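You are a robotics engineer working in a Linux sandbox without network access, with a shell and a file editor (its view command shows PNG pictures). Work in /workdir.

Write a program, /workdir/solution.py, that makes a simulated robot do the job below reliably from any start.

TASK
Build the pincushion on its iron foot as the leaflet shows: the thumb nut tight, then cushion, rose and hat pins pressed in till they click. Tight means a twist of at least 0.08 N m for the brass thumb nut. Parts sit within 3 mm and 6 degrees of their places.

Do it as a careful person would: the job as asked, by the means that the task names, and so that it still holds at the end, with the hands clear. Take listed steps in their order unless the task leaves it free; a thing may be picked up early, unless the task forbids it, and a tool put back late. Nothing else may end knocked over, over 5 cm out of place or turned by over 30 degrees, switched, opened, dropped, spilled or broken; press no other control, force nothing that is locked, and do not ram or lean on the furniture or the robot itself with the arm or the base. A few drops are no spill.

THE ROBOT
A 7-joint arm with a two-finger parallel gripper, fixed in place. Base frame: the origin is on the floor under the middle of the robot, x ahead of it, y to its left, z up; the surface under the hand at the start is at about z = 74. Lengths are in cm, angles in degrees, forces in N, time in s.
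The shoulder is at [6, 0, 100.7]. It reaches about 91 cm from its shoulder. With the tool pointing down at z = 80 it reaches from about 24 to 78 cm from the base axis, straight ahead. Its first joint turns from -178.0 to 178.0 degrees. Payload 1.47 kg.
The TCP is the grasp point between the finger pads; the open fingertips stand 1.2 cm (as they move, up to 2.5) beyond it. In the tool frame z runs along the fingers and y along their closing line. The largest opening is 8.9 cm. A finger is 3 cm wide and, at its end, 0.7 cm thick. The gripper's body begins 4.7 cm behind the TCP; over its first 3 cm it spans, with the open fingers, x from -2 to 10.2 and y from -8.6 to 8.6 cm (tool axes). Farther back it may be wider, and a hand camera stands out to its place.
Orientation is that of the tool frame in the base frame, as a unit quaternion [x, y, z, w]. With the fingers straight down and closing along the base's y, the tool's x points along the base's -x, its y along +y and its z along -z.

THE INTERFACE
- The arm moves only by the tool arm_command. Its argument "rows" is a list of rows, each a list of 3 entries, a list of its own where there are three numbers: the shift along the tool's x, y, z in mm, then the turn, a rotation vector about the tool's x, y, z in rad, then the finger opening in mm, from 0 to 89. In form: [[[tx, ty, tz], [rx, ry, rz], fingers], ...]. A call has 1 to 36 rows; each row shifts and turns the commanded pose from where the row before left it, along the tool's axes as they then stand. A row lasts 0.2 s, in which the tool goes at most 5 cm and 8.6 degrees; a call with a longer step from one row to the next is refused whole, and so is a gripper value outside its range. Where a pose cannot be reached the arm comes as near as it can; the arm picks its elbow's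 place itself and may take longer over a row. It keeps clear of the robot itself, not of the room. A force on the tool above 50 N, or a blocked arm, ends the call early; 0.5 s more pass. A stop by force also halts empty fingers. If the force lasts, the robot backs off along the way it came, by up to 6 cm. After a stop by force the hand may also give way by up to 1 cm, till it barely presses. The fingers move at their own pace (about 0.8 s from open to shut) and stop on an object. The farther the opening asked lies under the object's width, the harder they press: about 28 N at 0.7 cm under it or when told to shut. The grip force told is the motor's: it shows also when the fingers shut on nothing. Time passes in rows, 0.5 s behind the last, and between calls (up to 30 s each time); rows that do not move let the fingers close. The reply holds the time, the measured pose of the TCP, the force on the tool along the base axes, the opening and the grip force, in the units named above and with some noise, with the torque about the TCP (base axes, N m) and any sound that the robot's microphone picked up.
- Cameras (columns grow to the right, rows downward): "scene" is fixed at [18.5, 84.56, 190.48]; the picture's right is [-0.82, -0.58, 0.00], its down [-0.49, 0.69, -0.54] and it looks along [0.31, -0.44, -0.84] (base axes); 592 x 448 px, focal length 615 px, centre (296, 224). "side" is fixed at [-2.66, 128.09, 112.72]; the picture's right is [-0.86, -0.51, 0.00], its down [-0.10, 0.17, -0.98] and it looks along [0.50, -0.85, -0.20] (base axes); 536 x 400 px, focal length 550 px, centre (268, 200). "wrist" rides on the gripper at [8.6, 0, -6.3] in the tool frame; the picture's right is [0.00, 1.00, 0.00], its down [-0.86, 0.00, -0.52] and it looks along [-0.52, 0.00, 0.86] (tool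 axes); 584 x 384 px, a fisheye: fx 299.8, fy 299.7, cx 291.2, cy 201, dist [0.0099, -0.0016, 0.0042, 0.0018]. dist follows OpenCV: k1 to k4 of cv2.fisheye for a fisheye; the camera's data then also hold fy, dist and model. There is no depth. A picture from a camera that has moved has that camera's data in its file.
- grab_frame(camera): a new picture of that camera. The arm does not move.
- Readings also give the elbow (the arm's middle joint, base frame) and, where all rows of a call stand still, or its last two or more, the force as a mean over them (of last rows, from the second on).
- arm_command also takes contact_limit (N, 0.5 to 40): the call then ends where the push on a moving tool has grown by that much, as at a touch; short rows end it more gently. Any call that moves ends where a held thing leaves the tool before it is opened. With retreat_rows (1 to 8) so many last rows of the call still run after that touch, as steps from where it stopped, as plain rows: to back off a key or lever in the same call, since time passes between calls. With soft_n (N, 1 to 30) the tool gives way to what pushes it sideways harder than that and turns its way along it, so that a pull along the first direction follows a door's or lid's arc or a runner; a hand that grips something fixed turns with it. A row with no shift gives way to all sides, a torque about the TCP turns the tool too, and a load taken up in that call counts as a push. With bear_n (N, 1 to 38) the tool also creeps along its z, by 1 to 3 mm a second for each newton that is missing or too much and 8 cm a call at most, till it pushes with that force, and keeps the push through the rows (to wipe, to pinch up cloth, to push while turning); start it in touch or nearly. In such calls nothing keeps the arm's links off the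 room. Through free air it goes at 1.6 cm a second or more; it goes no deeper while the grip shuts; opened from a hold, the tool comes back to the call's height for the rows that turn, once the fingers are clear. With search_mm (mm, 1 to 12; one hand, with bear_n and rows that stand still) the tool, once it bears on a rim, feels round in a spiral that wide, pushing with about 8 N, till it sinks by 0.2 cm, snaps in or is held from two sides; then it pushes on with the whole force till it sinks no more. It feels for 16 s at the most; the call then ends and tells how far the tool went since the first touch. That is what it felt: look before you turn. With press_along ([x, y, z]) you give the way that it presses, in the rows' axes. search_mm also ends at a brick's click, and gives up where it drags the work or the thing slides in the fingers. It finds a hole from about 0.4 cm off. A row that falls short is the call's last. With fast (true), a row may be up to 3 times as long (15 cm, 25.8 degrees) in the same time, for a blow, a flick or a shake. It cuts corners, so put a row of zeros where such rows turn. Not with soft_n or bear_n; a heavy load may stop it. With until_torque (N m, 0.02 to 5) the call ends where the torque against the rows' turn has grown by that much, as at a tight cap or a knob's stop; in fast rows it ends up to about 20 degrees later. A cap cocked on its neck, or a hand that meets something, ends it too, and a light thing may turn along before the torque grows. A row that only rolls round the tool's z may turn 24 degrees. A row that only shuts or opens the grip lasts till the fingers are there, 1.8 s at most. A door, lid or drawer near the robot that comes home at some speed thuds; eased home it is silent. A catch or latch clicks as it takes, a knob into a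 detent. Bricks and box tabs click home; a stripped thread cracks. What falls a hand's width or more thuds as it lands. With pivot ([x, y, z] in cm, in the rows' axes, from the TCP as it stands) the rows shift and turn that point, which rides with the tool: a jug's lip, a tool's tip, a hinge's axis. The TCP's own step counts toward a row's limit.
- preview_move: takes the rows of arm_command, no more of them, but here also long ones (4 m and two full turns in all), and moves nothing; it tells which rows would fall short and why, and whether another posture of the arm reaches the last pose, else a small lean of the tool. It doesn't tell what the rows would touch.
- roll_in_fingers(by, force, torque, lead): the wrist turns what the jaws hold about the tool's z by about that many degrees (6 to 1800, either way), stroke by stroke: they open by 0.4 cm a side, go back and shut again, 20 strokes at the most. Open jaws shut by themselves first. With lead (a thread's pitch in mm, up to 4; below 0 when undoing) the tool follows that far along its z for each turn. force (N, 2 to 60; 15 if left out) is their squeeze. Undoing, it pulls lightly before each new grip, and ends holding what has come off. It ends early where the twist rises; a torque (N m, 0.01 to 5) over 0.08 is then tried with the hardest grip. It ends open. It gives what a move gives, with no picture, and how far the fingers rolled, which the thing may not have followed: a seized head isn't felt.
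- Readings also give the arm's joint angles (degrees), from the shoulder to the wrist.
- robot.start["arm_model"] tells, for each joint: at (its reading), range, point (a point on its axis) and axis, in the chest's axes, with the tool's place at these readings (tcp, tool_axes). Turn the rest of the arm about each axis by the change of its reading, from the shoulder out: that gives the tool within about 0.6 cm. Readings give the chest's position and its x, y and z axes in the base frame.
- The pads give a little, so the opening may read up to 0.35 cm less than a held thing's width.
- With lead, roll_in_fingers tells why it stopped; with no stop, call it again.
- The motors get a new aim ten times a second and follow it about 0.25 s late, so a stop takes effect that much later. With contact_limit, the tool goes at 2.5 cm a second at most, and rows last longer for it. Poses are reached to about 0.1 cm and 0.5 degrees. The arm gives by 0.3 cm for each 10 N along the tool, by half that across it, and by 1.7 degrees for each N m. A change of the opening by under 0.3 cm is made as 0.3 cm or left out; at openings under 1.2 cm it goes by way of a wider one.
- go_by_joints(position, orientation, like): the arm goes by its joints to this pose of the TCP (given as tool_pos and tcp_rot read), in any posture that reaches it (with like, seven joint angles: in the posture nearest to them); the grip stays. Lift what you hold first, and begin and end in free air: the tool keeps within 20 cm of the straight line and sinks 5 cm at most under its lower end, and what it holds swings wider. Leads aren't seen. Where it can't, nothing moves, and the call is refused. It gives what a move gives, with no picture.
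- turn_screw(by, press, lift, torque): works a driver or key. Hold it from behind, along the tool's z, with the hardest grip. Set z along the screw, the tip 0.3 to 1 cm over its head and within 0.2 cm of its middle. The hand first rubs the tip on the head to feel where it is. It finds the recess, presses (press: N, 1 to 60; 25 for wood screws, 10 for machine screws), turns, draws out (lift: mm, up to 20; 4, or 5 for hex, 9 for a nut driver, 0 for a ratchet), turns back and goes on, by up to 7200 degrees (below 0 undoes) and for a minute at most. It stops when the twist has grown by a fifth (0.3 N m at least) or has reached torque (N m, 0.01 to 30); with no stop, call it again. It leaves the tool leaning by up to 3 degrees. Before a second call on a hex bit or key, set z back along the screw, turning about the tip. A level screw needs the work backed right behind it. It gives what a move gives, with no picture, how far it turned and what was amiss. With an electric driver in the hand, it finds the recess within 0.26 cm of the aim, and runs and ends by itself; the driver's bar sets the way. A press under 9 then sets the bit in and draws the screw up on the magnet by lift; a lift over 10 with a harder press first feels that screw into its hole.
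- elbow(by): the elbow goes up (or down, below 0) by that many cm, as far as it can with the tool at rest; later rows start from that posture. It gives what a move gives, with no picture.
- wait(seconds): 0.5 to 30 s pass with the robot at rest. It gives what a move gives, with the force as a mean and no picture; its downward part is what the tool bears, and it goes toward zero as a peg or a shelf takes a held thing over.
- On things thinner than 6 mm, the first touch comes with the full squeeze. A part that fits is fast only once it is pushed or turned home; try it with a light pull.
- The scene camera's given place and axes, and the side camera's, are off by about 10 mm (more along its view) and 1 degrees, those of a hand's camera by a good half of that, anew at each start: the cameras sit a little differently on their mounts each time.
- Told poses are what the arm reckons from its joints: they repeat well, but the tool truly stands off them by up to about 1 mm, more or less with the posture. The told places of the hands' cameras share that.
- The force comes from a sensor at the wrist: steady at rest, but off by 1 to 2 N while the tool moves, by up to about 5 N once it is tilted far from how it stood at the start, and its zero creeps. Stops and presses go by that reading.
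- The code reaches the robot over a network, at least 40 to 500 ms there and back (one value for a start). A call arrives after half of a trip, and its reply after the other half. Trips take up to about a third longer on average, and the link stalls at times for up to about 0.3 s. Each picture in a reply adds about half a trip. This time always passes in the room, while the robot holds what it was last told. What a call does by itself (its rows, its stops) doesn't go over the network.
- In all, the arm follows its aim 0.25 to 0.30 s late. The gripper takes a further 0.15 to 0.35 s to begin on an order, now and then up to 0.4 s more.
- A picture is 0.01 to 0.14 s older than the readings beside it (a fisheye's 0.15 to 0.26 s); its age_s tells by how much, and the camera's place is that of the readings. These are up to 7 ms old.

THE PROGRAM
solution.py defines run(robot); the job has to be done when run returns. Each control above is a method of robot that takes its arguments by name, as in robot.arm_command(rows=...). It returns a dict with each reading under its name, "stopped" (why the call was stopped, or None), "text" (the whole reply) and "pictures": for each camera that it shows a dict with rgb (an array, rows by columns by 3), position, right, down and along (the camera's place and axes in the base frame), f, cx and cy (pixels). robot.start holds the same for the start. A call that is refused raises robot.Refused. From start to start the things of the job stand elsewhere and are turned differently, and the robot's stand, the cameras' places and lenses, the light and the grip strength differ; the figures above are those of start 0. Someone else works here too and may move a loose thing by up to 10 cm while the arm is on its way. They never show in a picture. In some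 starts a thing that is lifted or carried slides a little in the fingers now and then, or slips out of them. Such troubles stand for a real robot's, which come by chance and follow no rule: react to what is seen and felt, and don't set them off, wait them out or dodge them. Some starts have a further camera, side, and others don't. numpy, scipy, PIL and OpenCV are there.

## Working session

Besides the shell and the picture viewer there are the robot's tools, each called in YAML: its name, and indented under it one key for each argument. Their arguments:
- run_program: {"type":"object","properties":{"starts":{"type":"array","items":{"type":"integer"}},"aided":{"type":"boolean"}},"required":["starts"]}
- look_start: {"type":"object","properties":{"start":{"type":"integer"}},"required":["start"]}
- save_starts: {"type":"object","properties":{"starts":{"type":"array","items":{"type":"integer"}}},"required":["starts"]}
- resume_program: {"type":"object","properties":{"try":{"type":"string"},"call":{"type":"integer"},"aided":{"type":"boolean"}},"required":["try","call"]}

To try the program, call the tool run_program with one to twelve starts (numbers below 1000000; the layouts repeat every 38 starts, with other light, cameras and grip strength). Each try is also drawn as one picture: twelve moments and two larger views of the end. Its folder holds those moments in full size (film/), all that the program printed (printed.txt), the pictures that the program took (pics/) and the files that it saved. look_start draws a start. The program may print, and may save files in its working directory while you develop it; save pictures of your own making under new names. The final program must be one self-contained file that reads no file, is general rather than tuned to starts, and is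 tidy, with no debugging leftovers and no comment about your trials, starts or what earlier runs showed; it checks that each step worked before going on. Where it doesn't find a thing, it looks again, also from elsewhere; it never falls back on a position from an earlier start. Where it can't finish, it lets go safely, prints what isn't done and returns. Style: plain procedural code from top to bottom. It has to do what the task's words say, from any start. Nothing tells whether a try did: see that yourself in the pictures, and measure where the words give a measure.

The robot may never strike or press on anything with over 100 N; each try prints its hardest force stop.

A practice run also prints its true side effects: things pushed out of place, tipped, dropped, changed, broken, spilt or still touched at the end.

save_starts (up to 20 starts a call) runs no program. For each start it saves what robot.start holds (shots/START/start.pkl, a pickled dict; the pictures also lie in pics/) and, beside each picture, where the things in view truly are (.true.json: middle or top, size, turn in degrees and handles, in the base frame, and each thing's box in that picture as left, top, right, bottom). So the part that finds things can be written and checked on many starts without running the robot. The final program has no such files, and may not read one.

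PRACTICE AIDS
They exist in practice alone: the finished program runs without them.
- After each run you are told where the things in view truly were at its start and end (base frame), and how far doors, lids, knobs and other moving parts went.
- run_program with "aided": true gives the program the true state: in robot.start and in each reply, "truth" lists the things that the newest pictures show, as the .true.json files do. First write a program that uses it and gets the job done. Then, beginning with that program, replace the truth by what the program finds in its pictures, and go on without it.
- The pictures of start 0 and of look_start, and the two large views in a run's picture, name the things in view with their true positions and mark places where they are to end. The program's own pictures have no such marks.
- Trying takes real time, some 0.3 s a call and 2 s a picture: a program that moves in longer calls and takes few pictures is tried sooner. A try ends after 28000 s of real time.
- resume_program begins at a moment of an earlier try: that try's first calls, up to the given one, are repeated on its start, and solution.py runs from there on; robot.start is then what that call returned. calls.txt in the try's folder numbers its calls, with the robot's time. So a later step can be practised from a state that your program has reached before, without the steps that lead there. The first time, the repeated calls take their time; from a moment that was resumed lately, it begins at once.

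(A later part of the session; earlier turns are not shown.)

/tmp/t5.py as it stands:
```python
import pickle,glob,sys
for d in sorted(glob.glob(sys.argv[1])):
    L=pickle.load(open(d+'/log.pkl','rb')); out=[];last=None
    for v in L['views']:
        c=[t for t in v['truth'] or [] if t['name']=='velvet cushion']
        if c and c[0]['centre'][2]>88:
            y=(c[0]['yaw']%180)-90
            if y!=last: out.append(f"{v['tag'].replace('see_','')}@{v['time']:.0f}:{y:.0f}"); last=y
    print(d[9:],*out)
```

run_program:
  starts: [14,17,19,23,24,26,29,30,32,33,37,73]
  aided: true

```text
start 14: the program ran to its end; ended at 1160 s after 475 calls; force stops 0; side effects: none; picture: runs/021_start14/film.png
truly, at the start (base frame, cm): lace bobbin middle [65.6, 40.4, 77.3], turned -94.0 degrees; pearl collar middle [67.5, 33.9, 75.7], turned -147.0 degrees; green ribbon bobbin middle [55.2, 39.8, 76.6], turned -124.0 degrees; tart tin middle [64.9, -5.9, 75.7], turned 93.0 degrees; brass thumb nut middle [73.5, -1.7, 75.0], turned 167.0 degrees; velvet cushion middle [50.5, 2.1, 77.0], turned 141.0 degrees; ivory paper rose middle [49.0, 14.8, 76.2], turned -127.0 degrees; pearl hat pin middle [54.0, -6.5, 78.4], turned -90.0 degrees; pearl hat pin middle [54.0, -11.3, 78.4], turned -90.0 degrees; iron foot middle [59.5, 13.0, 81.7], turned -90.0 degrees; lilac project board middle [59.5, 13.0, 75.3], turned -90.0 degrees
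truly, at the end (base frame, cm): lace bobbin middle [59.5, 13.0, 80.3], turned -109.0 degrees; pearl collar middle [59.5, 13.0, 83.1], turned -177.0 degrees; green ribbon bobbin middle [59.5, 13.0, 85.2], turned -177.0 degrees; tart tin middle [59.5, 13.0, 87.3], turned 88.0 degrees; brass thumb nut middle [59.5, 13.0, 88.1], turned 180.0 degrees; velvet cushion middle [59.5, 13.0, 88.9], turned 89.0 degrees; ivory paper rose middle [59.6, 13.0, 91.0], turned -137.0 degrees; pearl hat pin middle [59.5, 11.0, 92.6], turned -61.0 degrees; pearl hat pin middle [59.6, 15.1, 92.6], turned -56.0 degrees; iron foot middle [59.5, 13.0, 81.7], turned -91.0 degrees; lilac project board middle [59.5, 13.0, 75.3], turned -90.0 degrees
The pincushion is built.
t 1160

start 17: the program ran to its end; ended at 1126 s after 453 calls; force stops 0; side effects: none; picture: runs/021_start17/film.png
truly, at the start (base frame, cm): lace bobbin middle [61.3, 25.2, 77.3], turned -113.0 degrees; pearl collar middle [71.7, 15.2, 75.7], turned -18.0 degrees; green ribbon bobbin middle [56.2, 40.3, 76.6], turned 1.0 degrees; tart tin middle [63.6, -1.1, 75.7], turned -4.0 degrees; brass thumb nut middle [70.5, -6.3, 76.1], turned 37.0 degrees; velvet cushion middle [45.4, 1.7, 76.6], turned 31.0 degrees; ivory paper rose middle [48.2, 26.3, 76.2], turned 155.0 degrees; pearl hat pin middle [54.0, -6.5, 78.4], turned -90.0 degrees; pearl hat pin middle [54.0, -11.3, 78.4], turned -90.0 degrees; iron foot middle [59.5, 13.0, 81.7], turned -90.0 degrees; lilac project board middle [59.5, 13.0, 75.3], turned -90.0 degrees
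truly, at the end (base frame, cm): lace bobbin middle [59.5, 13.0, 80.3], turned -120.0 degrees; pearl collar middle [59.5, 13.0, 83.1], turned -48.0 degrees; green ribbon bobbin middle [59.5, 13.0, 85.2], turned -12.0 degrees; tart tin middle [59.5, 13.0, 87.3], turned 34.0 degrees; brass thumb nut middle [59.5, 13.0, 88.1], turned 83.0 degrees; velvet cushion middle [59.5, 13.0, 88.9], turned 90.0 degrees; ivory paper rose middle [59.5, 13.0, 91.0], turned 138.0 degrees; pearl hat pin middle [59.6, 11.0, 92.6], turned -64.0 degrees; pearl hat pin middle [59.5, 15.1, 92.6], turned -34.0 degrees; iron foot middle [59.5, 13.0, 81.7], turned -91.0 degrees; lilac project board middle [59.5, 13.0, 75.3], turned -90.0 degrees
The pincushion is built.
t 1125

start 19: the program ran to its end; ended at 1188 s after 478 calls; force stops 0; side effects: none; picture: runs/021_start19/film.png
truly, at the start (base frame, cm): lace bobbin middle [61.3, 45.8, 77.3], turned 83.0 degrees; pearl collar middle [63.6, 35.7, 75.7], turned -85.0 degrees; green ribbon bobbin middle [74.1, 19.5, 76.6], turned 125.0 degrees; tart tin middle [68.9, 12.7, 75.7], turned -90.0 degrees; brass thumb nut middle [78.2, 4.2, 75.0], turned -103.0 degrees; velvet cushion middle [73.1, -3.1, 77.0], turned 9.0 degrees; ivory paper rose middle [50.3, 37.8, 75.1], turned 123.0 degrees; pearl hat pin middle [59.0, 3.5, 78.4], turned -90.0 degrees; pearl hat pin middle [59.0, -1.3, 78.4], turned -90.0 degrees; iron foot middle [64.5, 23.0, 81.7], turned -90.0 degrees; lilac project board middle [64.5, 23.0, 75.3], turned -90.0 degrees
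truly, at the end (base frame, cm): lace bobbin middle [64.6, 23.0, 80.3], turned 51.0 degrees; pearl collar middle [64.6, 23.0, 83.1], turned -99.0 degrees; green ribbon bobbin middle [64.5, 23.1, 85.2], turned 128.0 degrees; tart tin middle [64.6, 23.1, 87.3], turned -114.0 degrees; velvet cushion middle [64.6, 23.1, 88.9], turned 89.0 degrees; ivory paper rose middle [64.5, 23.0, 91.0], turned 137.0 degrees; pearl hat pin middle [64.6, 21.0, 92.6], turned -75.0 degrees; pearl hat pin middle [64.6, 25.1, 92.6], turned -33.0 degrees; iron foot middle [64.6, 23.0, 81.7], turned -90.0 degrees; lilac project board middle [64.5, 23.0, 75.3], turned -90.0 degrees
The pincushion is built.
t 1188

start 23: the program ran to its end; ended at 1538 s after 585 calls; force stops 0; side effects: none; picture: runs/021_start23/film.png
truly, at the start (base frame, cm): lace bobbin middle [53.9, 19.2, 77.3], turned -64.0 degrees; pearl collar middle [67.9, 30.0, 75.7], turned -69.0 degrees; green ribbon bobbin middle [54.2, 44.4, 76.6], turned 22.0 degrees; tart tin middle [69.1, 17.9, 75.7], turned -133.0 degrees; brass thumb nut middle [73.0, 7.5, 75.1], turned -38.0 degrees; velvet cushion middle [65.0, 4.4, 77.0], turned -108.0 degrees; ivory paper rose middle [42.1, 33.6, 75.1], turned -142.0 degrees; pearl hat pin middle [54.0, 8.5, 78.4], turned -90.0 degrees; pearl hat pin middle [54.0, 3.7, 78.4], turned -90.0 degrees; iron foot middle [59.5, 28.0, 81.7], turned -90.0 degrees; lilac project board middle [59.5, 28.0, 75.3], turned -90.0 degrees
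truly, at the end (base frame, cm): lace bobbin middle [59.5, 28.0, 80.3], turned -54.0 degrees; pearl collar middle [59.5, 28.0, 83.1], turned -50.0 degrees; green ribbon bobbin middle [59.5, 28.0, 85.2], turned 27.0 degrees; tart tin middle [59.5, 28.0, 87.3], turned -126.0 degrees; brass thumb nut middle [59.5, 28.0, 88.1], turned 12.0 degrees; velvet cushion middle [59.5, 28.0, 88.9], turned -92.0 degrees; ivory paper rose middle [59.5, 27.9, 91.0], turned -154.0 degrees; pearl hat pin middle [59.4, 26.0, 92.6], turned -71.0 degrees; pearl hat pin middle [59.5, 30.0, 92.6], turned -59.0 degrees; iron foot middle [59.5, 28.0, 81.7], turned -91.0 degrees; lilac project board middle [59.5, 28.0, 75.3], turned -90.0 degrees
The pincushion is built.
t 1538

start 24: the program ran to its end; ended at 1144 s after 462 calls; force stops 0; side effects: none; picture: runs/021_start24/film.png
truly, at the start (base frame, cm): lace bobbin middle [75.9, 18.1, 77.3], turned -40.0 degrees; pearl collar middle [67.1, 30.8, 75.7], turned -73.0 degrees; green ribbon bobbin middle [67.5, 37.3, 76.1], turned 99.0 degrees; tart tin middle [70.5, -4.0, 75.7], turned -90.0 degrees; brass thumb nut middle [70.5, -12.5, 76.1], turned -90.0 degrees; velvet cushion middle [71.3, -22.8, 75.9], turned -84.0 degrees; ivory paper rose middle [47.1, 4.4, 75.1], turned -29.0 degrees; pearl hat pin middle [59.0, -11.5, 78.4], turned -90.0 degrees; pearl hat pin middle [59.0, -16.3, 78.4], turned -90.0 degrees; iron foot middle [64.5, 8.0, 81.7], turned -90.0 degrees; lilac project board middle [64.5, 8.0, 75.3], turned -90.0 degrees; pincushion leaflet middle [90.5, 11.1, 87.3], turned -90.0 degrees
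truly, at the end (base frame, cm): lace bobbin middle [64.5, 8.1, 80.3], turned -41.0 degrees; pearl collar middle [64.5, 8.1, 83.1], turned -93.0 degrees; green ribbon bobbin middle [64.5, 8.0, 85.2], turned 77.0 degrees; tart tin middle [64.5, 8.0, 87.3], turned -83.0 degrees; brass thumb nut middle [64.5, 8.0, 88.1], turned -63.0 degrees; velvet cushion middle [64.5, 8.0, 88.9], turned -90.0 degrees; ivory paper rose middle [64.5, 8.1, 91.0], turned -24.0 degrees; pearl hat pin middle [64.5, 5.9, 92.6], turned -79.0 degrees; pearl hat pin middle [64.5, 10.1, 92.6], turned -49.0 degrees; iron foot middle [64.5, 8.0, 81.7], turned -91.0 degrees; lilac project board middle [64.5, 8.0, 75.3], turned -90.0 degrees
The pincushion is built.
t 1144

start 26: the program ran to its end; ended at 1272 s after 498 calls; force stops 0; side effects: none; picture: runs/021_start26/film.png
truly, at the start (base frame, cm): lace bobbin middle [64.6, 24.3, 77.3], turned -5.0 degrees; pearl collar middle [70.2, 28.2, 75.7], turned -10.0 degrees; green ribbon bobbin middle [74.6, 16.8, 76.6], turned 134.0 degrees; tart tin middle [70.5, 1.0, 75.7], turned -90.0 degrees; brass thumb nut middle [76.1, -5.1, 76.1], turned 3.0 degrees; velvet cushion middle [68.6, -18.4, 75.9], turned -112.0 degrees; ivory paper rose middle [52.9, 12.4, 76.2], turned 175.0 degrees; pearl hat pin middle [59.0, -6.5, 78.4], turned -90.0 degrees; pearl hat pin middle [59.0, -11.3, 78.4], turned -90.0 degrees; iron foot middle [64.5, 13.0, 81.7], turned -90.0 degrees; lilac project board middle [64.5, 13.0, 75.3], turned -90.0 degrees
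truly, at the end (base frame, cm): lace bobbin middle [64.5, 13.0, 80.3], turned -12.0 degrees; pearl collar middle [64.6, 13.0, 83.1], turned -26.0 degrees; green ribbon bobbin middle [64.5, 13.0, 85.2], turned 100.0 degrees; tart tin middle [64.5, 13.0, 87.3], turned -101.0 degrees; brass thumb nut middle [64.5, 13.0, 88.1], turned 34.0 degrees; velvet cushion middle [64.5, 13.0, 88.9], turned -88.0 degrees; ivory paper rose middle [64.5, 13.0, 91.0], turned 156.0 degrees; pearl hat pin middle [64.6, 10.9, 92.6], turned -79.0 degrees; pearl hat pin middle [64.4, 15.1, 92.6], turned -23.0 degrees; iron foot middle [64.5, 13.0, 81.7], turned -91.0 degrees; lilac project board middle [64.5, 13.0, 75.3], turned -90.0 degrees
The pincushion is built.
t 1272

start 29: the program ran to its end; ended at 1266 s after 578 calls; force stops 0; side effects: none; picture: runs/021_start29/film.png
truly, at the start (base frame, cm): lace bobbin middle [58.1, 16.2, 77.3], turned -176.0 degrees; pearl collar middle [62.7, 27.1, 75.1], turned 172.0 degrees; green ribbon bobbin middle [71.6, 18.4, 76.6], turned 81.0 degrees; tart tin middle [65.5, -14.0, 75.7], turned -90.0 degrees; brass thumb nut middle [73.1, -16.7, 75.1], turned -27.0 degrees; velvet cushion middle [63.5, -28.6, 77.0], turned -86.0 degrees; ivory paper rose middle [43.6, 3.7, 75.1], turned -109.0 degrees; pearl hat pin middle [54.0, -21.5, 78.4], turned -90.0 degrees; pearl hat pin middle [54.0, -26.3, 78.4], turned -90.0 degrees; iron foot middle [59.5, -2.0, 81.7], turned -90.0 degrees; lilac project board middle [59.5, -2.0, 75.3], turned -90.0 degrees
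truly, at the end (base frame, cm): lace bobbin middle [59.4, -2.0, 80.3], turned 169.0 degrees; pearl collar middle [59.4, -2.0, 83.1], turned 78.0 degrees; green ribbon bobbin middle [59.5, -2.0, 85.2], turned 48.0 degrees; tart tin middle [59.5, -2.0, 87.3], turned -79.0 degrees; brass thumb nut middle [59.4, -2.0, 88.1], turned 159.0 degrees; velvet cushion middle [59.5, -2.0, 88.9], turned -90.0 degrees; ivory paper rose middle [59.5, -2.0, 91.0], turned -104.0 degrees; pearl hat pin middle [59.5, -4.0, 92.6], turned -71.0 degrees; pearl hat pin middle [59.5, 0.1, 92.6], turned -48.0 degrees; iron foot middle [59.4, -2.0, 81.7], turned -90.0 degrees; lilac project board middle [59.5, -2.0, 75.3], turned -90.0 degrees
The pincushion is built.
t 1266

start 30: the program ran to its end; ended at 1256 s after 527 calls; force stops 0; side effects: none; picture: runs/021_start30/film.png
truly, at the start (base frame, cm): lace bobbin middle [61.1, 23.8, 77.3], turned 17.0 degrees; pearl collar middle [66.6, 38.1, 75.7], turned -72.0 degrees; green ribbon bobbin middle [59.1, 33.1, 76.6], turned 60.0 degrees; tart tin middle [68.7, -0.3, 75.7], turned 29.0 degrees; brass thumb nut middle [65.7, -8.5, 76.1], turned -102.0 degrees; velvet cushion middle [64.6, -15.9, 76.7], turned 172.0 degrees; ivory paper rose middle [47.8, 31.9, 76.2], turned 154.0 degrees; pearl hat pin middle [54.0, -6.5, 78.4], turned -90.0 degrees; pearl hat pin middle [54.0, -11.3, 78.4], turned -90.0 degrees; iron foot middle [59.5, 13.0, 81.7], turned -90.0 degrees; lilac project board middle [59.5, 13.0, 75.3], turned -90.0 degrees
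truly, at the end (base frame, cm): lace bobbin middle [59.6, 13.0, 80.3], turned 15.0 degrees; pearl collar middle [59.6, 13.0, 83.1], turned -88.0 degrees; green ribbon bobbin middle [59.5, 13.0, 85.2], turned 48.0 degrees; tart tin middle [59.5, 13.0, 87.3], turned 79.0 degrees; brass thumb nut middle [59.5, 13.0, 88.1], turned -117.0 degrees; velvet cushion middle [59.5, 13.0, 88.9], turned -91.0 degrees; ivory paper rose middle [59.5, 12.9, 91.0], turned 130.0 degrees; pearl hat pin middle [59.5, 10.9, 92.6], turned -64.0 degrees; pearl hat pin middle [59.6, 15.1, 92.6], turned -35.0 degrees; iron foot middle [59.5, 13.0, 81.7], turned -90.0 degrees; lilac project board middle [59.5, 13.0, 75.3], turned -90.0 degrees
The pincushion is built.
t 1256

start 32: the program ran to its end; ended at 1079 s after 419 calls; force stops 0; side effects: none; picture: runs/021_start32/film.png
truly, at the start (base frame, cm): lace bobbin middle [75.8, 25.7, 77.3], turned 89.0 degrees; pearl collar middle [72.4, 44.2, 75.7], turned 134.0 degrees; green ribbon bobbin middle [59.7, 47.1, 76.6], turned 76.0 degrees; tart tin middle [74.4, 15.5, 75.7], turned 4.0 degrees; brass thumb nut middle [72.9, 6.7, 76.1], turned 147.0 degrees; velvet cushion middle [59.5, 16.0, 77.0], turned -90.0 degrees; ivory paper rose middle [52.9, 25.1, 76.2], turned -102.0 degrees; pearl hat pin middle [59.0, 8.5, 78.4], turned -90.0 degrees; pearl hat pin middle [59.0, 3.7, 78.4], turned -90.0 degrees
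truly, at the end (base frame, cm): lace bobbin middle [64.4, 28.0, 80.3], turned 100.0 degrees; pearl collar middle [64.5, 28.0, 83.1], turned 135.0 degrees; green ribbon bobbin middle [64.5, 28.1, 85.2], turned 145.0 degrees; tart tin middle [64.5, 28.1, 87.3], turned -5.0 degrees; brass thumb nut middle [64.5, 28.0, 88.1], turned 168.0 degrees; velvet cushion middle [64.5, 28.1, 88.9], turned -89.0 degrees; ivory paper rose middle [64.6, 28.1, 91.0], turned -116.0 degrees; pearl hat pin middle [64.6, 26.0, 92.6], turned -71.0 degrees; pearl hat pin middle [64.5, 30.1, 92.6], turned -60.0 degrees; iron foot middle [64.5, 28.0, 81.7], turned -91.0 degrees; lilac project board middle [64.5, 28.0, 75.3], turned -90.0 degrees
The pincushion is built.
t 1079

start 33: the program ran to its end; ended at 1202 s after 464 calls; force stops 0; side effects: none; picture: runs/021_start33/film.png
truly, at the start (base frame, cm): lace bobbin middle [53.7, 33.8, 77.3], turned -92.0 degrees; pearl collar middle [56.2, 42.9, 75.7], turned -15.0 degrees; green ribbon bobbin middle [73.5, 22.6, 76.1], turned 81.0 degrees; tart tin middle [70.8, 11.6, 75.7], turned -62.0 degrees; brass thumb nut middle [68.8, 4.3, 76.1], turned 75.0 degrees; velvet cushion middle [54.5, 11.0, 77.0], turned -90.0 degrees; ivory paper rose middle [48.7, 26.2, 76.2], turned 126.0 degrees; pearl hat pin middle [54.0, 3.5, 78.4], turned -90.0 degrees; pearl hat pin middle [54.0, -1.3, 78.4], turned -90.0 degrees; iron foot middle [59.5, 23.0, 81.7], turned -90.0 degrees; lilac project board middle [59.5, 23.0, 75.3], turned -90.0 degrees
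truly, at the end (base frame, cm): lace bobbin middle [59.5, 23.0, 80.3], turned -104.0 degrees; pearl collar middle [59.5, 23.0, 83.1], turned -11.0 degrees; green ribbon bobbin middle [59.5, 23.1, 85.2], turned -30.0 degrees; tart tin middle [59.5, 23.1, 87.3], turned -83.0 degrees; brass thumb nut middle [59.5, 23.0, 88.1], turned 95.0 degrees; velvet cushion middle [59.5, 23.1, 88.9], turned -90.0 degrees; ivory paper rose middle [59.5, 23.0, 91.0], turned 111.0 degrees; pearl hat pin middle [59.6, 21.0, 92.6], turned -79.0 degrees; pearl hat pin middle [59.6, 25.1, 92.6], turned -59.0 degrees; iron foot middle [59.5, 23.0, 81.7], turned -91.0 degrees; lilac project board middle [59.5, 23.0, 75.3], turned -90.0 degrees
The pincushion is built.
t 1202

start 37: the program ran to its end; ended at 1193 s after 484 calls; force stops 0; side effects: none; picture: runs/021_start37/film.png
truly, at the start (base frame, cm): lace bobbin middle [68.4, 15.6, 77.3], turned 72.0 degrees; pearl collar middle [59.9, 33.0, 75.7], turned 167.0 degrees; green ribbon bobbin middle [59.0, 16.3, 76.6], turned 25.0 degrees; tart tin middle [68.9, -2.9, 75.7], turned -94.0 degrees; brass thumb nut middle [71.2, -11.8, 76.1], turned -120.0 degrees; velvet cushion middle [63.6, -21.8, 76.5], turned 58.0 degrees; ivory paper rose middle [50.7, 17.1, 76.2], turned 81.0 degrees; pearl hat pin middle [54.0, -11.5, 78.4], turned -90.0 degrees; pearl hat pin middle [54.0, -16.3, 78.4], turned -90.0 degrees; iron foot middle [59.5, 8.0, 81.7], turned -90.0 degrees; lilac project board middle [59.5, 8.0, 75.3], turned -90.0 degrees
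truly, at the end (base frame, cm): lace bobbin middle [59.5, 8.1, 80.3], turned 61.0 degrees; pearl collar middle [59.5, 8.1, 83.1], turned 151.0 degrees; green ribbon bobbin middle [59.5, 8.0, 85.2], turned -52.0 degrees; tart tin middle [59.5, 8.0, 87.3], turned -59.0 degrees; brass thumb nut middle [59.5, 8.0, 88.1], turned -90.0 degrees; velvet cushion middle [59.5, 8.0, 88.9], turned 89.0 degrees; ivory paper rose middle [59.4, 8.0, 91.0], turned 81.0 degrees; pearl hat pin middle [59.4, 5.9, 92.6], turned 89.0 degrees; pearl hat pin middle [59.5, 10.1, 92.6], turned -35.0 degrees; iron foot middle [59.5, 8.0, 81.7], turned -91.0 degrees; lilac project board middle [59.5, 8.0, 75.3], turned -90.0 degrees
The pincushion is built.
t 1193

start 73: the program ran to its end; ended at 1323 s after 540 calls; force stops 0; side effects: none; picture: runs/021_start73/film.png
truly, at the start (base frame, cm): lace bobbin middle [69.2, 13.9, 77.3], turned 85.0 degrees; pearl collar middle [71.8, -7.3, 75.7], turned 18.0 degrees; green ribbon bobbin middle [57.1, 24.5, 76.6], turned -27.0 degrees; tart tin middle [65.5, -14.0, 75.7], turned -90.0 degrees; brass thumb nut middle [69.1, -23.4, 76.1], turned -38.0 degrees; velvet cushion middle [55.0, -13.3, 77.0], turned -37.0 degrees; ivory paper rose middle [49.2, 0.4, 76.2], turned 158.0 degrees; pearl hat pin middle [54.0, -21.5, 78.4], turned -90.0 degrees; pearl hat pin middle [54.0, -26.3, 78.4], turned -90.0 degrees; iron foot middle [59.5, -2.0, 81.7], turned -90.0 degrees; lilac project board middle [59.5, -2.0, 75.3], turned -90.0 degrees
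truly, at the end (base frame, cm): lace bobbin middle [59.5, -2.0, 80.3], turned 72.0 degrees; pearl collar middle [59.5, -2.0, 83.1], turned 68.0 degrees; green ribbon bobbin middle [59.5, -1.9, 85.2], turned -46.0 degrees; tart tin middle [59.5, -1.9, 87.3], turned -73.0 degrees; brass thumb nut middle [59.5, -2.0, 88.1], turned -15.0 degrees; velvet cushion middle [59.5, -1.9, 88.9], turned 89.0 degrees; ivory paper rose middle [59.5, -2.0, 91.0], turned 137.0 degrees; pearl hat pin middle [59.5, -4.0, 92.6], turned -70.0 degrees; pearl hat pin middle [59.6, 0.2, 92.6], turned -50.0 degrees; iron foot middle [59.5, -2.0, 81.7], turned -91.0 degrees; lilac project board middle [59.5, -2.0, 75.3], turned -90.0 degrees
The pincushion is built.
t 1323
```

```bash
cd /workdir; python3 dev/brief.py 'runs/021_*'; python3 /tmp/t5.py 'runs/021_*' | cut -c1-240; ls -la solution.py; tail -5 solution.py
```

```text
runs/021_start14 The pincushion is built. t 1160 
  lace bobb@20: pick g in9 g seen
  pearl col@71: pick g in7 g seen
  thumb nut@192: pick g0.36 g in5 g seen take tight seen
  hat pin 1@383: pick g in6 g click seen
runs/021_start17 The pincushion is built. t 1125 
  cushion@249: t19 pick g in2 g seen take seen click seen
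runs/021_start19 The pincushion is built. t 1188 
  lace bobb@20: pick g in6 g seen
  thumb nut@200: pick g in2 g seen take NOTTIGHT seen take tight seen
runs/021_start23 The pincushion is built. t 1538 
  green bob@94: pick SLIP NOWAY NOLINE PUT UNSEEN SURVEY t180 pick g in2 g seen
  thumb nut@218: t7 pick SLIP NOWAY NOLINE PUT UNSEEN SURVEY pick g in2 g seen take tight seen
  cushion@329: pick SLIP NOWAY NOLINE PUT UNSEEN SURVEY pick g in2 g seen take seen click seen
  rose@446: pick g in6 g seen click seen
runs/021_start24 The pincushion is built. t 1144 
  lace bobb@20: SURVEY pick g in2 g seen
  green bob@123: t29 pick g in2 g seen
runs/021_start26 The pincushion is built. t 1272 
  rose@310: pick g in11 g seen click seen
  hat pin 1@377: pick g0.36 in4 g click seen take seen
  hat pin 2@436: pick g g in12 g click seen
runs/021_start29 The pincushion is built. t 1266 
  pearl col@59: t32 pick g in2 g seen
  thumb nut@170: t6 NOPICK t6 NOPICK t6 pick g g in2 g seen take tight seen
  cushion@271: pick g0.51 in2 g seen take seen click seen
  rose@431: pick g in6 g seen click seen
  hat pin 1@488: pick g in6 g click seen
runs/021_start30 The pincushion is built. t 1256 
  lace bobb@20: pick SLIP NOWAY NOLINE PUT UNSEEN SURVEY SLIP NOPICK SURVEY pick g in3 g seen
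  cushion@325: t26 pick g in2 g seen take seen click seen
runs/021_start32 The pincushion is built. t 1079 
runs/021_start33 The pincushion is built. t 1202 
  pearl col@57: pick g in2 g0.00 seen
  green bob@94: t25 pick g in2 g seen
  tart tin@132: pick g in2 g0.00 seen
  thumb nut@170: pick g in6 g seen take tight seen
  hat pin 1@346: pick g in2 g click seen take seen
  hat pin 2@401: pick g in5 g click seen take seen
runs/021_start37 The pincushion is built. t 1193 
  cushion@233: t18 pick g in2 g seen take seen click seen
  hat pin 2@392: pick SLIP NOWAY NOLINE PUT UNSEEN SURVEY t83 pick g in2 g click seen
runs/021_start73 The pincushion is built. t 1323 
  lace bobb@20: pick g0.37 in6 g seen
  pearl col@77: pick g0.37 in6 g seen
  green bob@122: SURVEY pick g0.40 in3 g seen
  tart tin@190: pick g0.36 in6 g seen
  cushion@296: pick g0.37 in2 g seen take seen click seen
  rose@365: pick g in25 g seen click seen
  hat pin 2@500: pick g0.43 in2 g click seen
start14 grip:cushion@755:66 on_stack:cushion@779:67 on_stack:cushion@815:1 grip:hat pin 1@1039:0 on_stack:hat pin 1@1057:-1
start17 grip:cushion@741:-44 on_stack:cushion@769:-43 on_stack:cushion@804:1 on_stack:hat pin 1@1031:0
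start19 grip:cushion@798:-66 on_stack:cushion@860:-1
start23 grip:cushion@1105:4 on_stack:cushion@1134:3 on_stack:cushion@1171:0 on_stack:cushion@1208:-1 on_stack:hat pin 2@1522:-2
start24 grip:cushion@770:77 on_stack:cushion@829:0 on_stack:hat pin 1@1046:-1 on_stack:hat pin 2@1124:0
start26 grip:cushion@756:52 grip:cushion@769:53 on_stack:cushion@784:52 on_stack:cushion@819:0 grip:hat pin 1@1075:-4 on_stack:hat pin 1@1092:-5 on_stack:hat pin 1@1129:-1 grip:hat pin 2@1234:2
start29 grip:cushion@765:34 grip:cushion@778:33 on_stack:cushion@933:0 grip:hat pin 1@1152:-1 on_stack:hat pin 2@1252:0
start30 grip:cushion@900:-17 on_stack:cushion@958:0 on_stack:rose@1095:-1
start32 grip:cushion@729:0 grip:hat pin 1@966:1
start33 grip:cushion@751:0 on_stack:cushion@780:-1 grip:rose@891:0 on_stack:rose@902:-1 on_stack:hat pin 1@1055:2 on_stack:hat pin 2@1152:3 on_stack:hat pin 2@1187:0
start37 grip:cushion@690:17 on_stack:cushion@751:0 grip:hat pin 2@1161:-1
start73 grip:cushion@843:-86 grip:cushion@856:-87 on_stack:cushion@871:-86 on_stack:cushion@906:0 on_stack:cushion@939:-1 grip:rose@1101:0 grip:hat pin 1@1213:-1
-rw-r--r-- 1 agent agent 80558 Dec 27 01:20 solution.py
def run(robot):
    try: _run(Spy(robot))
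    finally:
        S['fits']=FITS; dump()
    print(f"t {S['time']:.0f}")
```

View /workdir/runs/021_start23/film.png

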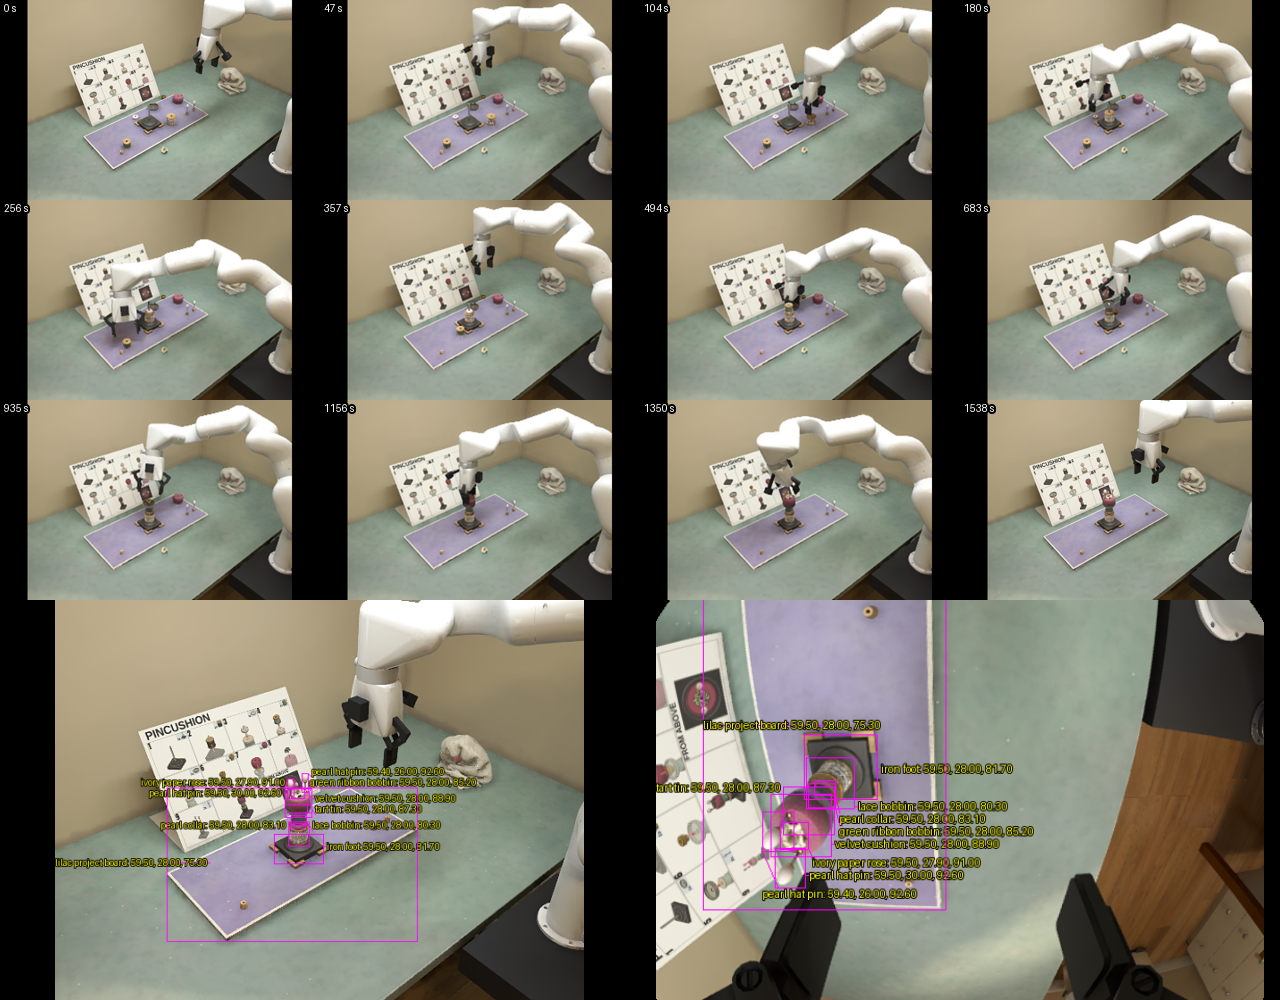

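```bash
cd /workdir && awk '/> do_step.*cushion/{f=1} /> do_step.*rose/{f=0} f' runs/021_start29/dbg.txt | cut -c1-220 | grep -v "travel True" | head -70
```

```text
> do_step t726 call 271 cushion
  > find t726 call 271 cushion
  < find t744 cpu1.7 True ([ 63.34 -28.63  77.  ], [0. 0. 1.]) err [-0.16 -0.03  0.  ] true [63.5, -28.6, 77.0] tilt 0 yaw -86.0
  < plan_grasp t744 cpu0.4 (([0.   0.   1.13], [ 0.  0. -1.]), [ 63.34 -28.63  78.13], R(z[ 0.  0. -1.],x[ 0.87 -0.5   0.  ]), 7.38, None) 
  > pick_up t744 call 280 cushion
    fit [77] shift [ 0.05 -0.03  0.  ] turn 0.0 support 0.65 / 0.48 before: err [-0.16 -0.03  0.  ] 
    < close_on t759 cpu0.0 True p [ 63.36 -28.66  78.2 ] F [0.6, 0.3, 0.7] T [-0.03, 0.0, 0.01] w 5.64 clicks 0
  < pick_up t761 cpu0.2 True 
  > mount t761 call 289 cushion
    > line_up t761 call 289 cushion
        fit [78] shift [ 0.15 -0.04  0.48] turn 1.0 support 0.47 / 0.48 before: err [-0.33 -0.07 -0.55] 
        fit [78] shift [ 0.14 -0.04  1.18] turn 1.3 support 0.47 / 0.48 before: err [-0.33 -0.07 -1.25] 
        fit [78] shift [ 0.12 -0.04  1.85] turn 1.1 support 0.40 / 0.48 before: err [-0.33 -0.07 -1.95] 
        fit [78] shift [0.02 0.01 0.  ] turn 0.0 support 0.40 / 0.48 before: err [-0.19 -0.11 -0.07] 
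      < see_grip t765 cpu0.3 0.51 grip ([0.16 0.   0.64], [ 0. -0. -1.]) w 5.64 tilt 0.3 err [-0.17 -0.07 -0.06] true [59.4, -2.0, 93.3] tilt 0 yaw -56.0
    < line_up t765 cpu0.4 ([59.18 -2.04 89.62], R(z[ 0.  0. -1.],x[ 1. -0.  0.])) 
    > feed_in t765 call 291 cushion
      < poke t773 cpu0.0 0.00 p [59.42 -2.48 91.67] F [0.6, 0.3, 0.5] T [-0.06, 0.03, 0.01] w 5.64 clicks 0
      < poke t778 cpu0.0 0.81 p [59.3  -2.03 90.86] F [0.3, 0.0, 0.1] T [-0.01, 0.03, 0.01] w 5.64 clicks 0
    < feed_in t778 cpu0.0 True offset [ 0.12  0.01 -0.81] aim [0.14 0.02 0.  ] j7 -0.8
      fit [79] shift [ 0.04 -0.03 -0.  ] turn 0.4 support 0.50 / 0.48 before: err [-0.19 -0.09 -0.01] 
      fit [79] shift [ 0.04 -0.03  0.69] turn 0.4 support 0.49 / 0.48 before: err [-0.19 -0.09 -0.71] 
      fit [79] shift [ 0.04 -0.03  1.4 ] turn 0.5 support 0.48 / 0.48 before: err [-0.19 -0.09 -1.41] 
      fit [79] shift [ 0.01 -0.    0.  ] turn 0.0 support 0.47 / 0.48 before: err [-0.15 -0.12 -0.01] 
    < see_grip t778 cpu0.4 0.06 grip ([0.21 0.   0.64], [ 0. -0. -1.]) w 5.64 tilt 0.5 err [-0.14 -0.09 -0.01] true [59.4, -2.0, 90.2] tilt 1 yaw -57.0
    > slide_down t778 call 296 cushion
      ! arm_command {'contact_limit': 3} [59.34, -2.0, 90.04] F [0.5, 0.2, 0.4] T [-0.04, 0.05, 0.0] stopped in row 6: the force on the tool changed by as much as was aske  
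      ! arm_command {'contact_limit': 3} [59.3, -2.06, 90.07] F [1.4, 1.0, -0.2] T [-0.03, 0.01, 0.0] stopped in row 4: the force on the tool changed by as much as was aske  
      ! arm_command {'contact_limit': 3} [59.34, -2.09, 90.05] F [0.3, 0.2, 1.2] T [-0.01, 0.04, 0.01] stopped in row 5: the force on the tool changed by as much as was aske  
      ! arm_command {'contact_limit': 3} [59.41, -1.98, 90.05] F [0.4, 0.4, 0.9] T [-0.06, 0.09, 0.0] stopped in row 5: the force on the tool changed by as much as was aske  
      ! arm_command {'contact_limit': 3} [59.37, -2.02, 90.04] F [0.4, 0.2, 0.9] T [-0.06, 0.03, 0.02] stopped in row 4: the force on the tool changed by as much as was aske  
      ! arm_command {'contact_limit': 3} [59.28, -1.93, 90.04] F [0.6, 0.4, 0.6] T [-0.03, 0.04, 0.02] stopped in row 5: the force on the tool changed by as much as was aske  
      ! arm_command {'contact_limit': 3} [59.3, -2.02, 90.08] F [0.6, 0.4, 0.6] T [-0.07, 0.03, 0.01] stopped in row 5: the force on the tool changed by as much as was aske  
      ! arm_command {'contact_limit': 3} [59.19, -2.06, 90.15] F [0.9, 0.6, 0.3] T [-0.05, 0.0, 0.01] stopped in row 6: the force on the tool changed by as much as was aske  
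      ! arm_command {'contact_limit': 3} [59.31, -2.14, 90.18] F [0.7, 1.6, 1.3] T [-0.05, -0.02, 0.01] stopped in row 6: the force on the tool changed by as much as was aske  
      ! arm_command {'contact_limit': 3} [59.43, -2.1, 90.04] F [0.5, 0.4, 0.9] T [-0.02, 0.04, 0.01] stopped in row 6: the force on the tool changed by as much as was aske  
      ! arm_command {'contact_limit': 3} [59.46, -2.04, 90.03] F [0.1, 0.5, 0.6] T [-0.09, 0.01, 0.01] stopped in row 6: the force on the tool changed by as much as was aske  
      ! arm_command {'contact_limit': 3} [59.3, -1.93, 90.05] F [0.5, 0.5, 1.0] T [-0.14, -0.01, 0.0] stopped in row 6: the force on the tool changed by as much as was aske  
      ! arm_command {'contact_limit': 3} [59.29, -1.94, 90.07] F [-0.2, 0.7, 1.1] T [-0.1, -0.04, 0.01] stopped in row 4: the force on the tool changed by as much as was aske  
      ! arm_command {'contact_limit': 3} [59.29, -2.09, 90.07] F [1.3, 2.1, -0.5] T [-0.16, -0.03, 0.01] stopped in row 5: the force on the tool changed by as much as was aske  
      ! arm_command {'contact_limit': 3} [59.37, -2.15, 90.08] F [0.4, 2.6, -0.4] T [-0.06, -0.04, 0.02] stopped in row 4: the force on the tool changed by as much as was aske  
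      ! arm_command {'contact_limit': 3} [59.5, -2.03, 90.05] F [0.1, 0.4, 0.8] T [-0.09, -0.02, 0.0] stopped in row 6: the force on the tool changed by as much as was aske  
      ! arm_command {'contact_limit': 3} [59.42, -1.96, 90.06] F [0.2, 0.1, 0.5] T [-0.07, 0.0, 0.01] stopped in row 5: the force on the tool changed by as much as was aske  
      ! arm_command {'contact_limit': 3} [59.28, -1.9, 90.05] F [0.1, 0.7, 0.9] T [-0.13, -0.01, 0.01] stopped in row 6: the force on the tool changed by as much as was aske  
      ! arm_command {'contact_limit': 3} [59.22, -2.02, 90.05] F [0.2, -0.1, 1.0] T [0.04, 0.0, 0.0] stopped in row 5: the force on the tool changed by as much as was aske  
      ! arm_command {'contact_limit': 3} [59.17, -2.06, 90.03] F [1.3, 0.1, 1.0] T [-0.03, 0.01, 0.0] stopped in row 5: the force on the tool changed by as much as was aske  
      ! arm_command {'contact_limit': 3} [59.18, -2.07, 90.04] F [2.6, 2.0, 0.5] T [0.0, 0.04, 0.01] stopped in row 6: the force on the tool changed by as much as was aske  
      ! arm_command {'contact_limit': 3} [59.37, -2.21, 90.06] F [1.7, 3.0, -0.9] T [-0.02, -0.07, 0.0] stopped in row 6: the force on the tool changed by as much as was aske  
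      ! arm_command {'contact_limit': 3} [59.39, -2.2, 90.06] F [1.1, 3.2, 0.6] T [0.0, -0.01, 0.01] stopped in row 7: the force on the tool changed by as much as was aske  
      ! arm_command {'contact_limit': 3} [59.46, -2.2, 90.03] F [0.0, 0.6, 1.0] T [-0.03, -0.03, 0.01] stopped in row 6: the force on the tool changed by as much as was aske  
      ! arm_command {'contact_limit': 3} [59.53, -2.11, 90.06] F [-0.1, 0.4, 0.8] T [-0.05, -0.04, 0.01] stopped in row 5: the force on the tool changed by as much as was aske  
      ! arm_command {'contact_limit': 3} [59.48, -2.0, 90.03] F [-0.1, 0.2, 0.7] T [-0.04, -0.03, 0.01] stopped in row 6: the force on the tool changed by as much as was aske  
      ! arm_command {'contact_limit': 3} [59.43, -1.93, 90.04] F [0.0, 0.5, 0.7] T [-0.11, 0.0, 0.01] stopped in row 5: the force on the tool changed by as much as was aske  
      ! arm_command {'contact_limit': 3} [59.36, -1.83, 90.0] F [0.0, 0.3, 1.2] T [-0.15, -0.01, 0.02] stopped in row 7: the force on the tool changed by as much as was aske  
      ! arm_command {'contact_limit': 3} [59.36, -1.86, 90.05] F [0.5, 0.2, 1.1] T [-0.11, 0.05, 0.02] stopped in row 6: the force on the tool changed by as much as was aske  
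      ! arm_command {'contact_limit': 3} [59.24, -1.89, 90.03] F [0.2, 0.0, 1.1] T [-0.06, 0.0, 0.01] stopped in row 6: the force on the tool changed by as much as was aske  
      ! arm_command {'contact_limit': 3} [59.17, -2.01, 90.07] F [2.7, -0.7, -1.0] T [0.0, 0.0, 0.01] stopped in row 5: the force on the tool changed by as much as was aske  
    < slide_down t891 cpu0.3 None p [59.17 -2.   90.39] F [3.7, -0.7, -1.6] T [-0.02, -0.02, 0.01] w 5.64 clicks 0
    < let_go t895 cpu0.0 None p [59.02 -1.95 96.75] F [0.3, 0.0, 0.1] T [-0.01, 0.01, 0.01] w 6.53 clicks 0
  < mount t895 cpu1.1 True 
  > secure t895 call 392 cushion
    > see_on_stack t895 call 392 cushion
      fit [80, 81, 82] shift [-0.06  0.05  0.05] turn 0.0 support 0.62 / 0.48 before: err [-0.06 -0.14 -0.1 ] 
    < see_on_stack t907 cpu0.7 ([59.28 -1.99 88.95], (view, view, view)) seat[-0.06  0.05  0.05] err [-0.12 -0.09 -0.05] true [59.4, -1.9, 89.0] tilt 0 yaw -57.0
    < see_skew t907 cpu0.1 -32.87 
    > take_from_above t907 call 399 cushion
      < reach_down t919 cpu0.1 ([59.28 -1.99 91.63], R(z[ 0.  0. -1.],x[ 1. -0.  0.])) p [59.37 -1.91 91.6 ] F [0.6, 0.3, 0.5] T [-0.06, 0.05, 0.02] w 6.88 clicks 0
      < close_on t922 cpu0.0 True p [59.38 -1.91 91.64] F [0.6, 0.0, 1.2] T [-0.04, 0.04, 0.03] w 5.53 clicks 0
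    < take_from_above t922 cpu0.1 True p [59.38 -1.91 91.64] F [0.6, 0.0, 1.2] T [-0.04, 0.04, 0.03] w 5.53 clicks 0
    < let_go t928 cpu0.0 None p [59.34 -1.94 97.92] F [0.4, 0.3, -0.3] T [-0.05, 0.05, 0.01] w 6.4 clicks 0
```

```bash
cd /workdir && awk '/> do_step.*thumb nut/{f=1} /> do_step.*cushion/{f=0} f' runs/021_start19/dbg.txt | grep "roll_in\|screw_down\|see_on_stack\|take_from" | cut -c1-330; echo; awk '/> do_step.*rose/{f=1} /> do_step.*hat pin 1/{f=0} f' runs/021_start73/dbg.txt | grep "poke\|see_grip\|feed_in\|line_up\|see_on_stack" | cut -c1-170;  grep "< find\|< see_on_stack" runs/021_start73/dbg.txt | grep -o "err.*" | cut -c1-60
```

```text
    > see_on_stack t515 call 228 thumb nut
    < see_on_stack t528 cpu0.6 ([64.59 23.15 88.73], (view, view, view)) seat[-0.04 -0.    0.63] err [ 0.09  0.15 -0.17] true [64.5, 23.0, 88.9] tilt 0 yaw 116.0
    > take_from_above t528 call 235 thumb nut
    < take_from_above t543 cpu0.1 True p [64.66 23.15 91.3 ] F [-0.2, -0.3, 0.0] T [0.01, 0.01, -0.02] w 2.46 clicks 0
    > screw_down t543 call 241 
      ! roll_in_fingers {'by': 1800, 'force': 20, 'torque': 0.15, 'lead': 1.25} [64.55, 23.15, 90.85] F [0.1, -0.4, 0.0] T [0.05, 0.02, -0.01] None   -0.01] | width: 3.71 | finger_force: 0.0 | joint angles: [37.1, 36.9, -22.1, 77.4, 13.9, 69.2, 164.9] | elbow: [24.31, 11.41, 121.2] | chest position: [0.01, -0.02, 100.71] | chest
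      ! roll_in_fingers {'by': np.float64(959.9335294142676), 'force': 20, 'torque': 0.15, 'lead': 1.25} [64.54, 23.13, 90.46] F [0.0, -0.2, 0.0] T [0.02, 0.0, -0.01] None   -0.01] | width: 3.74 | finger_force: 0.1 | joint angles: [35.6, 36.6, -20.1, 78.0, 13.1, 68.4, 155.7] | elbow: [24.51, 10.99, 121.3] | chest position: [0.01
    < screw_down t675 cpu0.1 False p [64.54 23.13 90.46] F [0.0, -0.2, 0.0] T [0.02, 0.0, -0.01] w 3.74 clicks 0
    > see_on_stack t680 call 251 thumb nut
    < see_on_stack t694 cpu0.6 ([64.65 23.18 88.09], (view, view, view)) seat[ 0.03  0.02 -0.01] err [ 0.15  0.18 -0.11] true [64.5, 23.0, 88.2] tilt 0 yaw -37.0
    > take_from_above t694 call 258 thumb nut
    < take_from_above t709 cpu0.1 True p [64.58 23.15 90.6 ] F [-0.8, 1.2, 0.6] T [0.1, 0.03, 0.0] w 2.5 clicks 0
    > screw_down t709 call 264 
      ! roll_in_fingers {'by': np.float64(278.83861918642833), 'force': 20, 'torque': 0.15, 'lead': 1.25} [64.56, 23.13, 90.51] F [-0.2, -0.2, 0.1] T [0.01, -0.02, -0.01] the twist at the wrist rose to the torque asked for  4.9, 11.9, 79.4, -7.4, 66.4, -23.5] | elbow: [26.17, 5.79, 121.81] | chest position: [0.01, -0.02, 100.71]
    < screw_down t740 cpu0.0 True p [64.56 23.13 90.51] F [-0.2, -0.2, 0.1] T [0.01, -0.02, -0.01] w 3.74 clicks 0
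    > see_on_stack t744 call 271 thumb nut
    < see_on_stack t757 cpu0.6 ([64.65 23.18 88.01], (view, view, view)) seat[ 0.03  0.02 -0.09] err [ 0.15  0.18 -0.09] true [64.5, 23.0, 88.1] tilt 0 yaw 123.0

    > line_up t991 call 383 rose
      < see_grip t995 cpu0.3 0.13 grip ([-0.05  0.    1.87], [-0.  0. -1.]) w 2.68 tilt 0.2 err [ 0.18  0.1  -0.14] true [59.6, -2.1, 93.8] tilt 13 yaw 136.0
    < line_up t995 cpu0.4 ([59.66 -2.08 93.37], R(z[ 0.  0. -1.],x[ 1. -0.  0.])) 
    > feed_in t995 call 385 rose
      < poke t1003 cpu0.0 0.19 p [59.35 -2.57 93.58] F [0.2, -0.1, 1.0] T [0.02, 0.05, 0.02] w 2.68 clicks 0
      < poke t1007 cpu0.0 -0.05 p [59.32 -2.01 93.63] F [0.1, -0.3, 1.2] T [0.07, 0.06, 0.02] w 2.68 clicks 0
      < poke t1010 cpu0.0 -0.03 p [59.44 -2.07 93.61] F [-0.1, -0.2, 1.0] T [0.05, 0.02, 0.01] w 2.68 clicks 0
      < poke t1014 cpu0.0 -0.03 p [59.24 -2.1  93.61] F [0.1, -0.2, 0.7] T [0.03, 0.07, 0.01] w 2.68 clicks 0
      < poke t1017 cpu0.0 0.16 p [59.42 -1.91 93.42] F [0.2, 0.1, 1.0] T [-0.01, 0.07, 0.02] w 2.64 clicks 0
      < poke t1022 cpu0.0 0.17 p [59.28 -1.92 93.41] F [-0.1, -0.2, 1.0] T [0.03, 0.02, 0.02] w 2.64 clicks 0
      < poke t1026 cpu0.0 0.17 p [59.13 -2.01 93.41] F [0.4, -0.1, 0.9] T [0.03, 0.04, 0.02] w 2.59 clicks 0
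      < poke t1030 cpu0.0 0.19 p [59.36 -2.17 93.39] F [0.4, -0.1, 0.8] T [0.0, 0.1, 0.0] w 2.64 clicks 0
      < poke t1034 cpu0.0 0.17 p [59.6  -2.02 93.41] F [0.4, 0.0, 1.1] T [0.01, 0.07, 0.02] w 2.59 clicks 0
      < poke t1038 cpu0.0 0.18 p [59.33 -1.83 93.4 ] F [-0.1, -0.2, 1.0] T [0.06, 0.03, 0.03] w 2.59 clicks 0
      < poke t1042 cpu0.0 0.16 p [59.15 -1.93 93.42] F [0.2, -0.2, 0.7] T [0.04, 0.03, 0.03] w 2.59 clicks 0
      < poke t1046 cpu0.0 0.17 p [59.23 -2.15 93.41] F [0.2, -0.1, 1.4] T [0.01, 0.06, 0.03] w 2.59 clicks 0
      < poke t1050 cpu0.0 0.16 p [59.56 -2.23 93.42] F [0.4, -0.3, 0.7] T [0.04, 0.06, 0.02] w 2.59 clicks 0
      < poke t1054 cpu0.0 0.17 p [59.58 -1.86 93.41] F [0.0, -0.1, 0.8] T [0.02, 0.03, 0.02] w 2.59 clicks 0
      < poke t1059 cpu0.0 0.17 p [59.1  -2.18 93.41] F [0.4, -0.4, 1.0] T [0.06, 0.05, 0.01] w 2.59 clicks 0
      < poke t1063 cpu0.0 0.17 p [59.31 -2.27 93.41] F [0.0, -0.2, 1.1] T [0.03, 0.02, 0.02] w 2.59 clicks 0
      < poke t1068 cpu0.0 0.20 p [59.23 -1.76 93.38] F [0.2, 0.0, 1.1] T [0.04, 0.04, 0.01] w 2.59 clicks 0
      < poke t1072 cpu0.0 0.19 p [59.48 -1.74 93.39] F [0.0, 0.1, 1.1] T [0.01, 0.04, 0.02] w 2.59 clicks 0
      < poke t1076 cpu0.0 0.18 p [59.49 -1.97 93.4 ] F [0.0, -0.1, 0.8] T [0.03, 0.03, 0.03] w 2.59 clicks 0
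      < poke t1080 cpu0.0 0.20 p [59.41 -2.32 93.38] F [0.0, 0.1, 0.8] T [0.0, 0.04, 0.01] w 2.59 clicks 0
      < poke t1084 cpu0.0 0.18 p [59.59 -2.08 93.4 ] F [0.0, -0.1, 1.3] T [0.01, 0.03, 0.02] w 2.59 clicks 0
      < poke t1089 cpu0.0 0.20 p [59.04 -2.06 93.38] F [0.0, -0.1, 1.1] T [0.01, 0.03, 0.01] w 2.59 clicks 0
      < poke t1093 cpu0.0 0.17 p [59.1  -1.8  93.41] F [0.2, 0.0, 0.7] T [0.0, 0.02, 0.02] w 2.59 clicks 0
      < poke t1097 cpu0.0 0.18 p [59.23 -2.32 93.4 ] F [0.3, 0.1, 1.0] T [0.0, 0.07, 0.01] w 2.59 clicks 0
      < poke t1101 cpu0.0 0.33 p [59.32 -1.66 93.25] F [0.0, 0.0, 0.8] T [0.05, 0.01, 0.03] w 2.59 clicks 0
    < feed_in t1101 cpu0.2 True offset [-0.34  0.42 -0.52] aim [-0.33  0.06  0.  ] j7 -5.3
    < see_grip t1101 cpu0.3 0.07 grip ([-0.05  0.    1.93], [-0. -0. -1.]) w 2.59 tilt 0.3 err [ 0.1   0.16 -0.39] true [59.4, -1.8, 91.7] tilt 25 yaw 144.0
    > see_on_stack t1106 call 439 rose
    < see_on_stack t1120 cpu0.6 ([59.53 -1.79 91.55], (view, view, view)) seat[-0.09  0.29  0.55] err [0.13 0.01 0.05] true [59.4, -1.8, 91.5] tilt 21 yaw 140.0
    > see_on_stack t1140 call 453 rose
    < see_on_stack t1153 cpu0.6 ([59.59 -2.15 91.  ], (view, view, view)) seat[-0.02 -0.07 -0.01] err [ 0.09 -0.05 -0.  ] true [59.5, -2.1, 91.0] tilt 0 yaw 138.0
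err [ 0.07 -0.02 -0.01] true [69.2, 13.9, 77.3] tilt 0 yaw 8
err [ 0.1  -0.03 -0.06] true [59.5, -2.0, 80.3] tilt 0 yaw 7
err [0.09 0.   0.  ] true [71.8, -7.3, 75.7] tilt 0 yaw 18.0
err [ 0.11 -0.04 -0.03] true [59.5, -2.0, 83.1] tilt 0 yaw 6
err [ 0.1  -0.09 -0.01] true [61.4, 17.7, 76.6] tilt 0 yaw -
err [ 0.04 -0.13 -0.06] true [59.6, -1.9, 85.2] tilt 0 yaw -
err [ 0.09 -0.    0.  ] true [65.5, -14.0, 75.7] tilt 0 yaw 
err [ 0.04 -0.01 -0.06] true [59.5, -2.0, 87.3] tilt 0 yaw -
err [0.08 0.   0.03] true [69.1, -23.4, 76.1] tilt 0 yaw -38
err [ 0.11 -0.02 -0.1 ] true [59.5, -2.0, 88.9] tilt 0 yaw -
err [ 0.08 -0.03 -0.05] true [59.5, -2.0, 88.1] tilt 0 yaw -
err [ 0.07 -0.01  0.  ] true [55.0, -13.3, 77.0] tilt 0 yaw 
err [ 0.08 -0.1  -0.04] true [59.5, -1.9, 89.0] tilt 0 yaw 4
err [ 0.03 -0.03 -0.05] true [59.6, -2.1, 89.0] tilt 0 yaw 9
err [ 0.11 -0.08 -0.06] true [59.5, -2.0, 88.9] tilt 0 yaw 8
err [0.11 0.01 0.  ] true [49.2, 0.4, 76.2] tilt 0 yaw 158.0
err [0.13 0.01 0.05] true [59.4, -1.8, 91.5] tilt 21 yaw 140
err [ 0.09 -0.05 -0.  ] true [59.5, -2.1, 91.0] tilt 0 yaw 1
err [ 0.06 -0.   -0.09] true [54.0, -26.3, 78.4] tilt 0 yaw 
err [ 0.04 -0.03 -0.04] true [59.6, 0.0, 92.6] tilt 0 yaw -4
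err [ 0.07  0.01 -0.09] true [54.0, -21.5, 78.4] tilt 0 yaw 
err [ 0.08 -0.05 -0.07] true [59.5, -4.0, 92.6] tilt 1 yaw -
```

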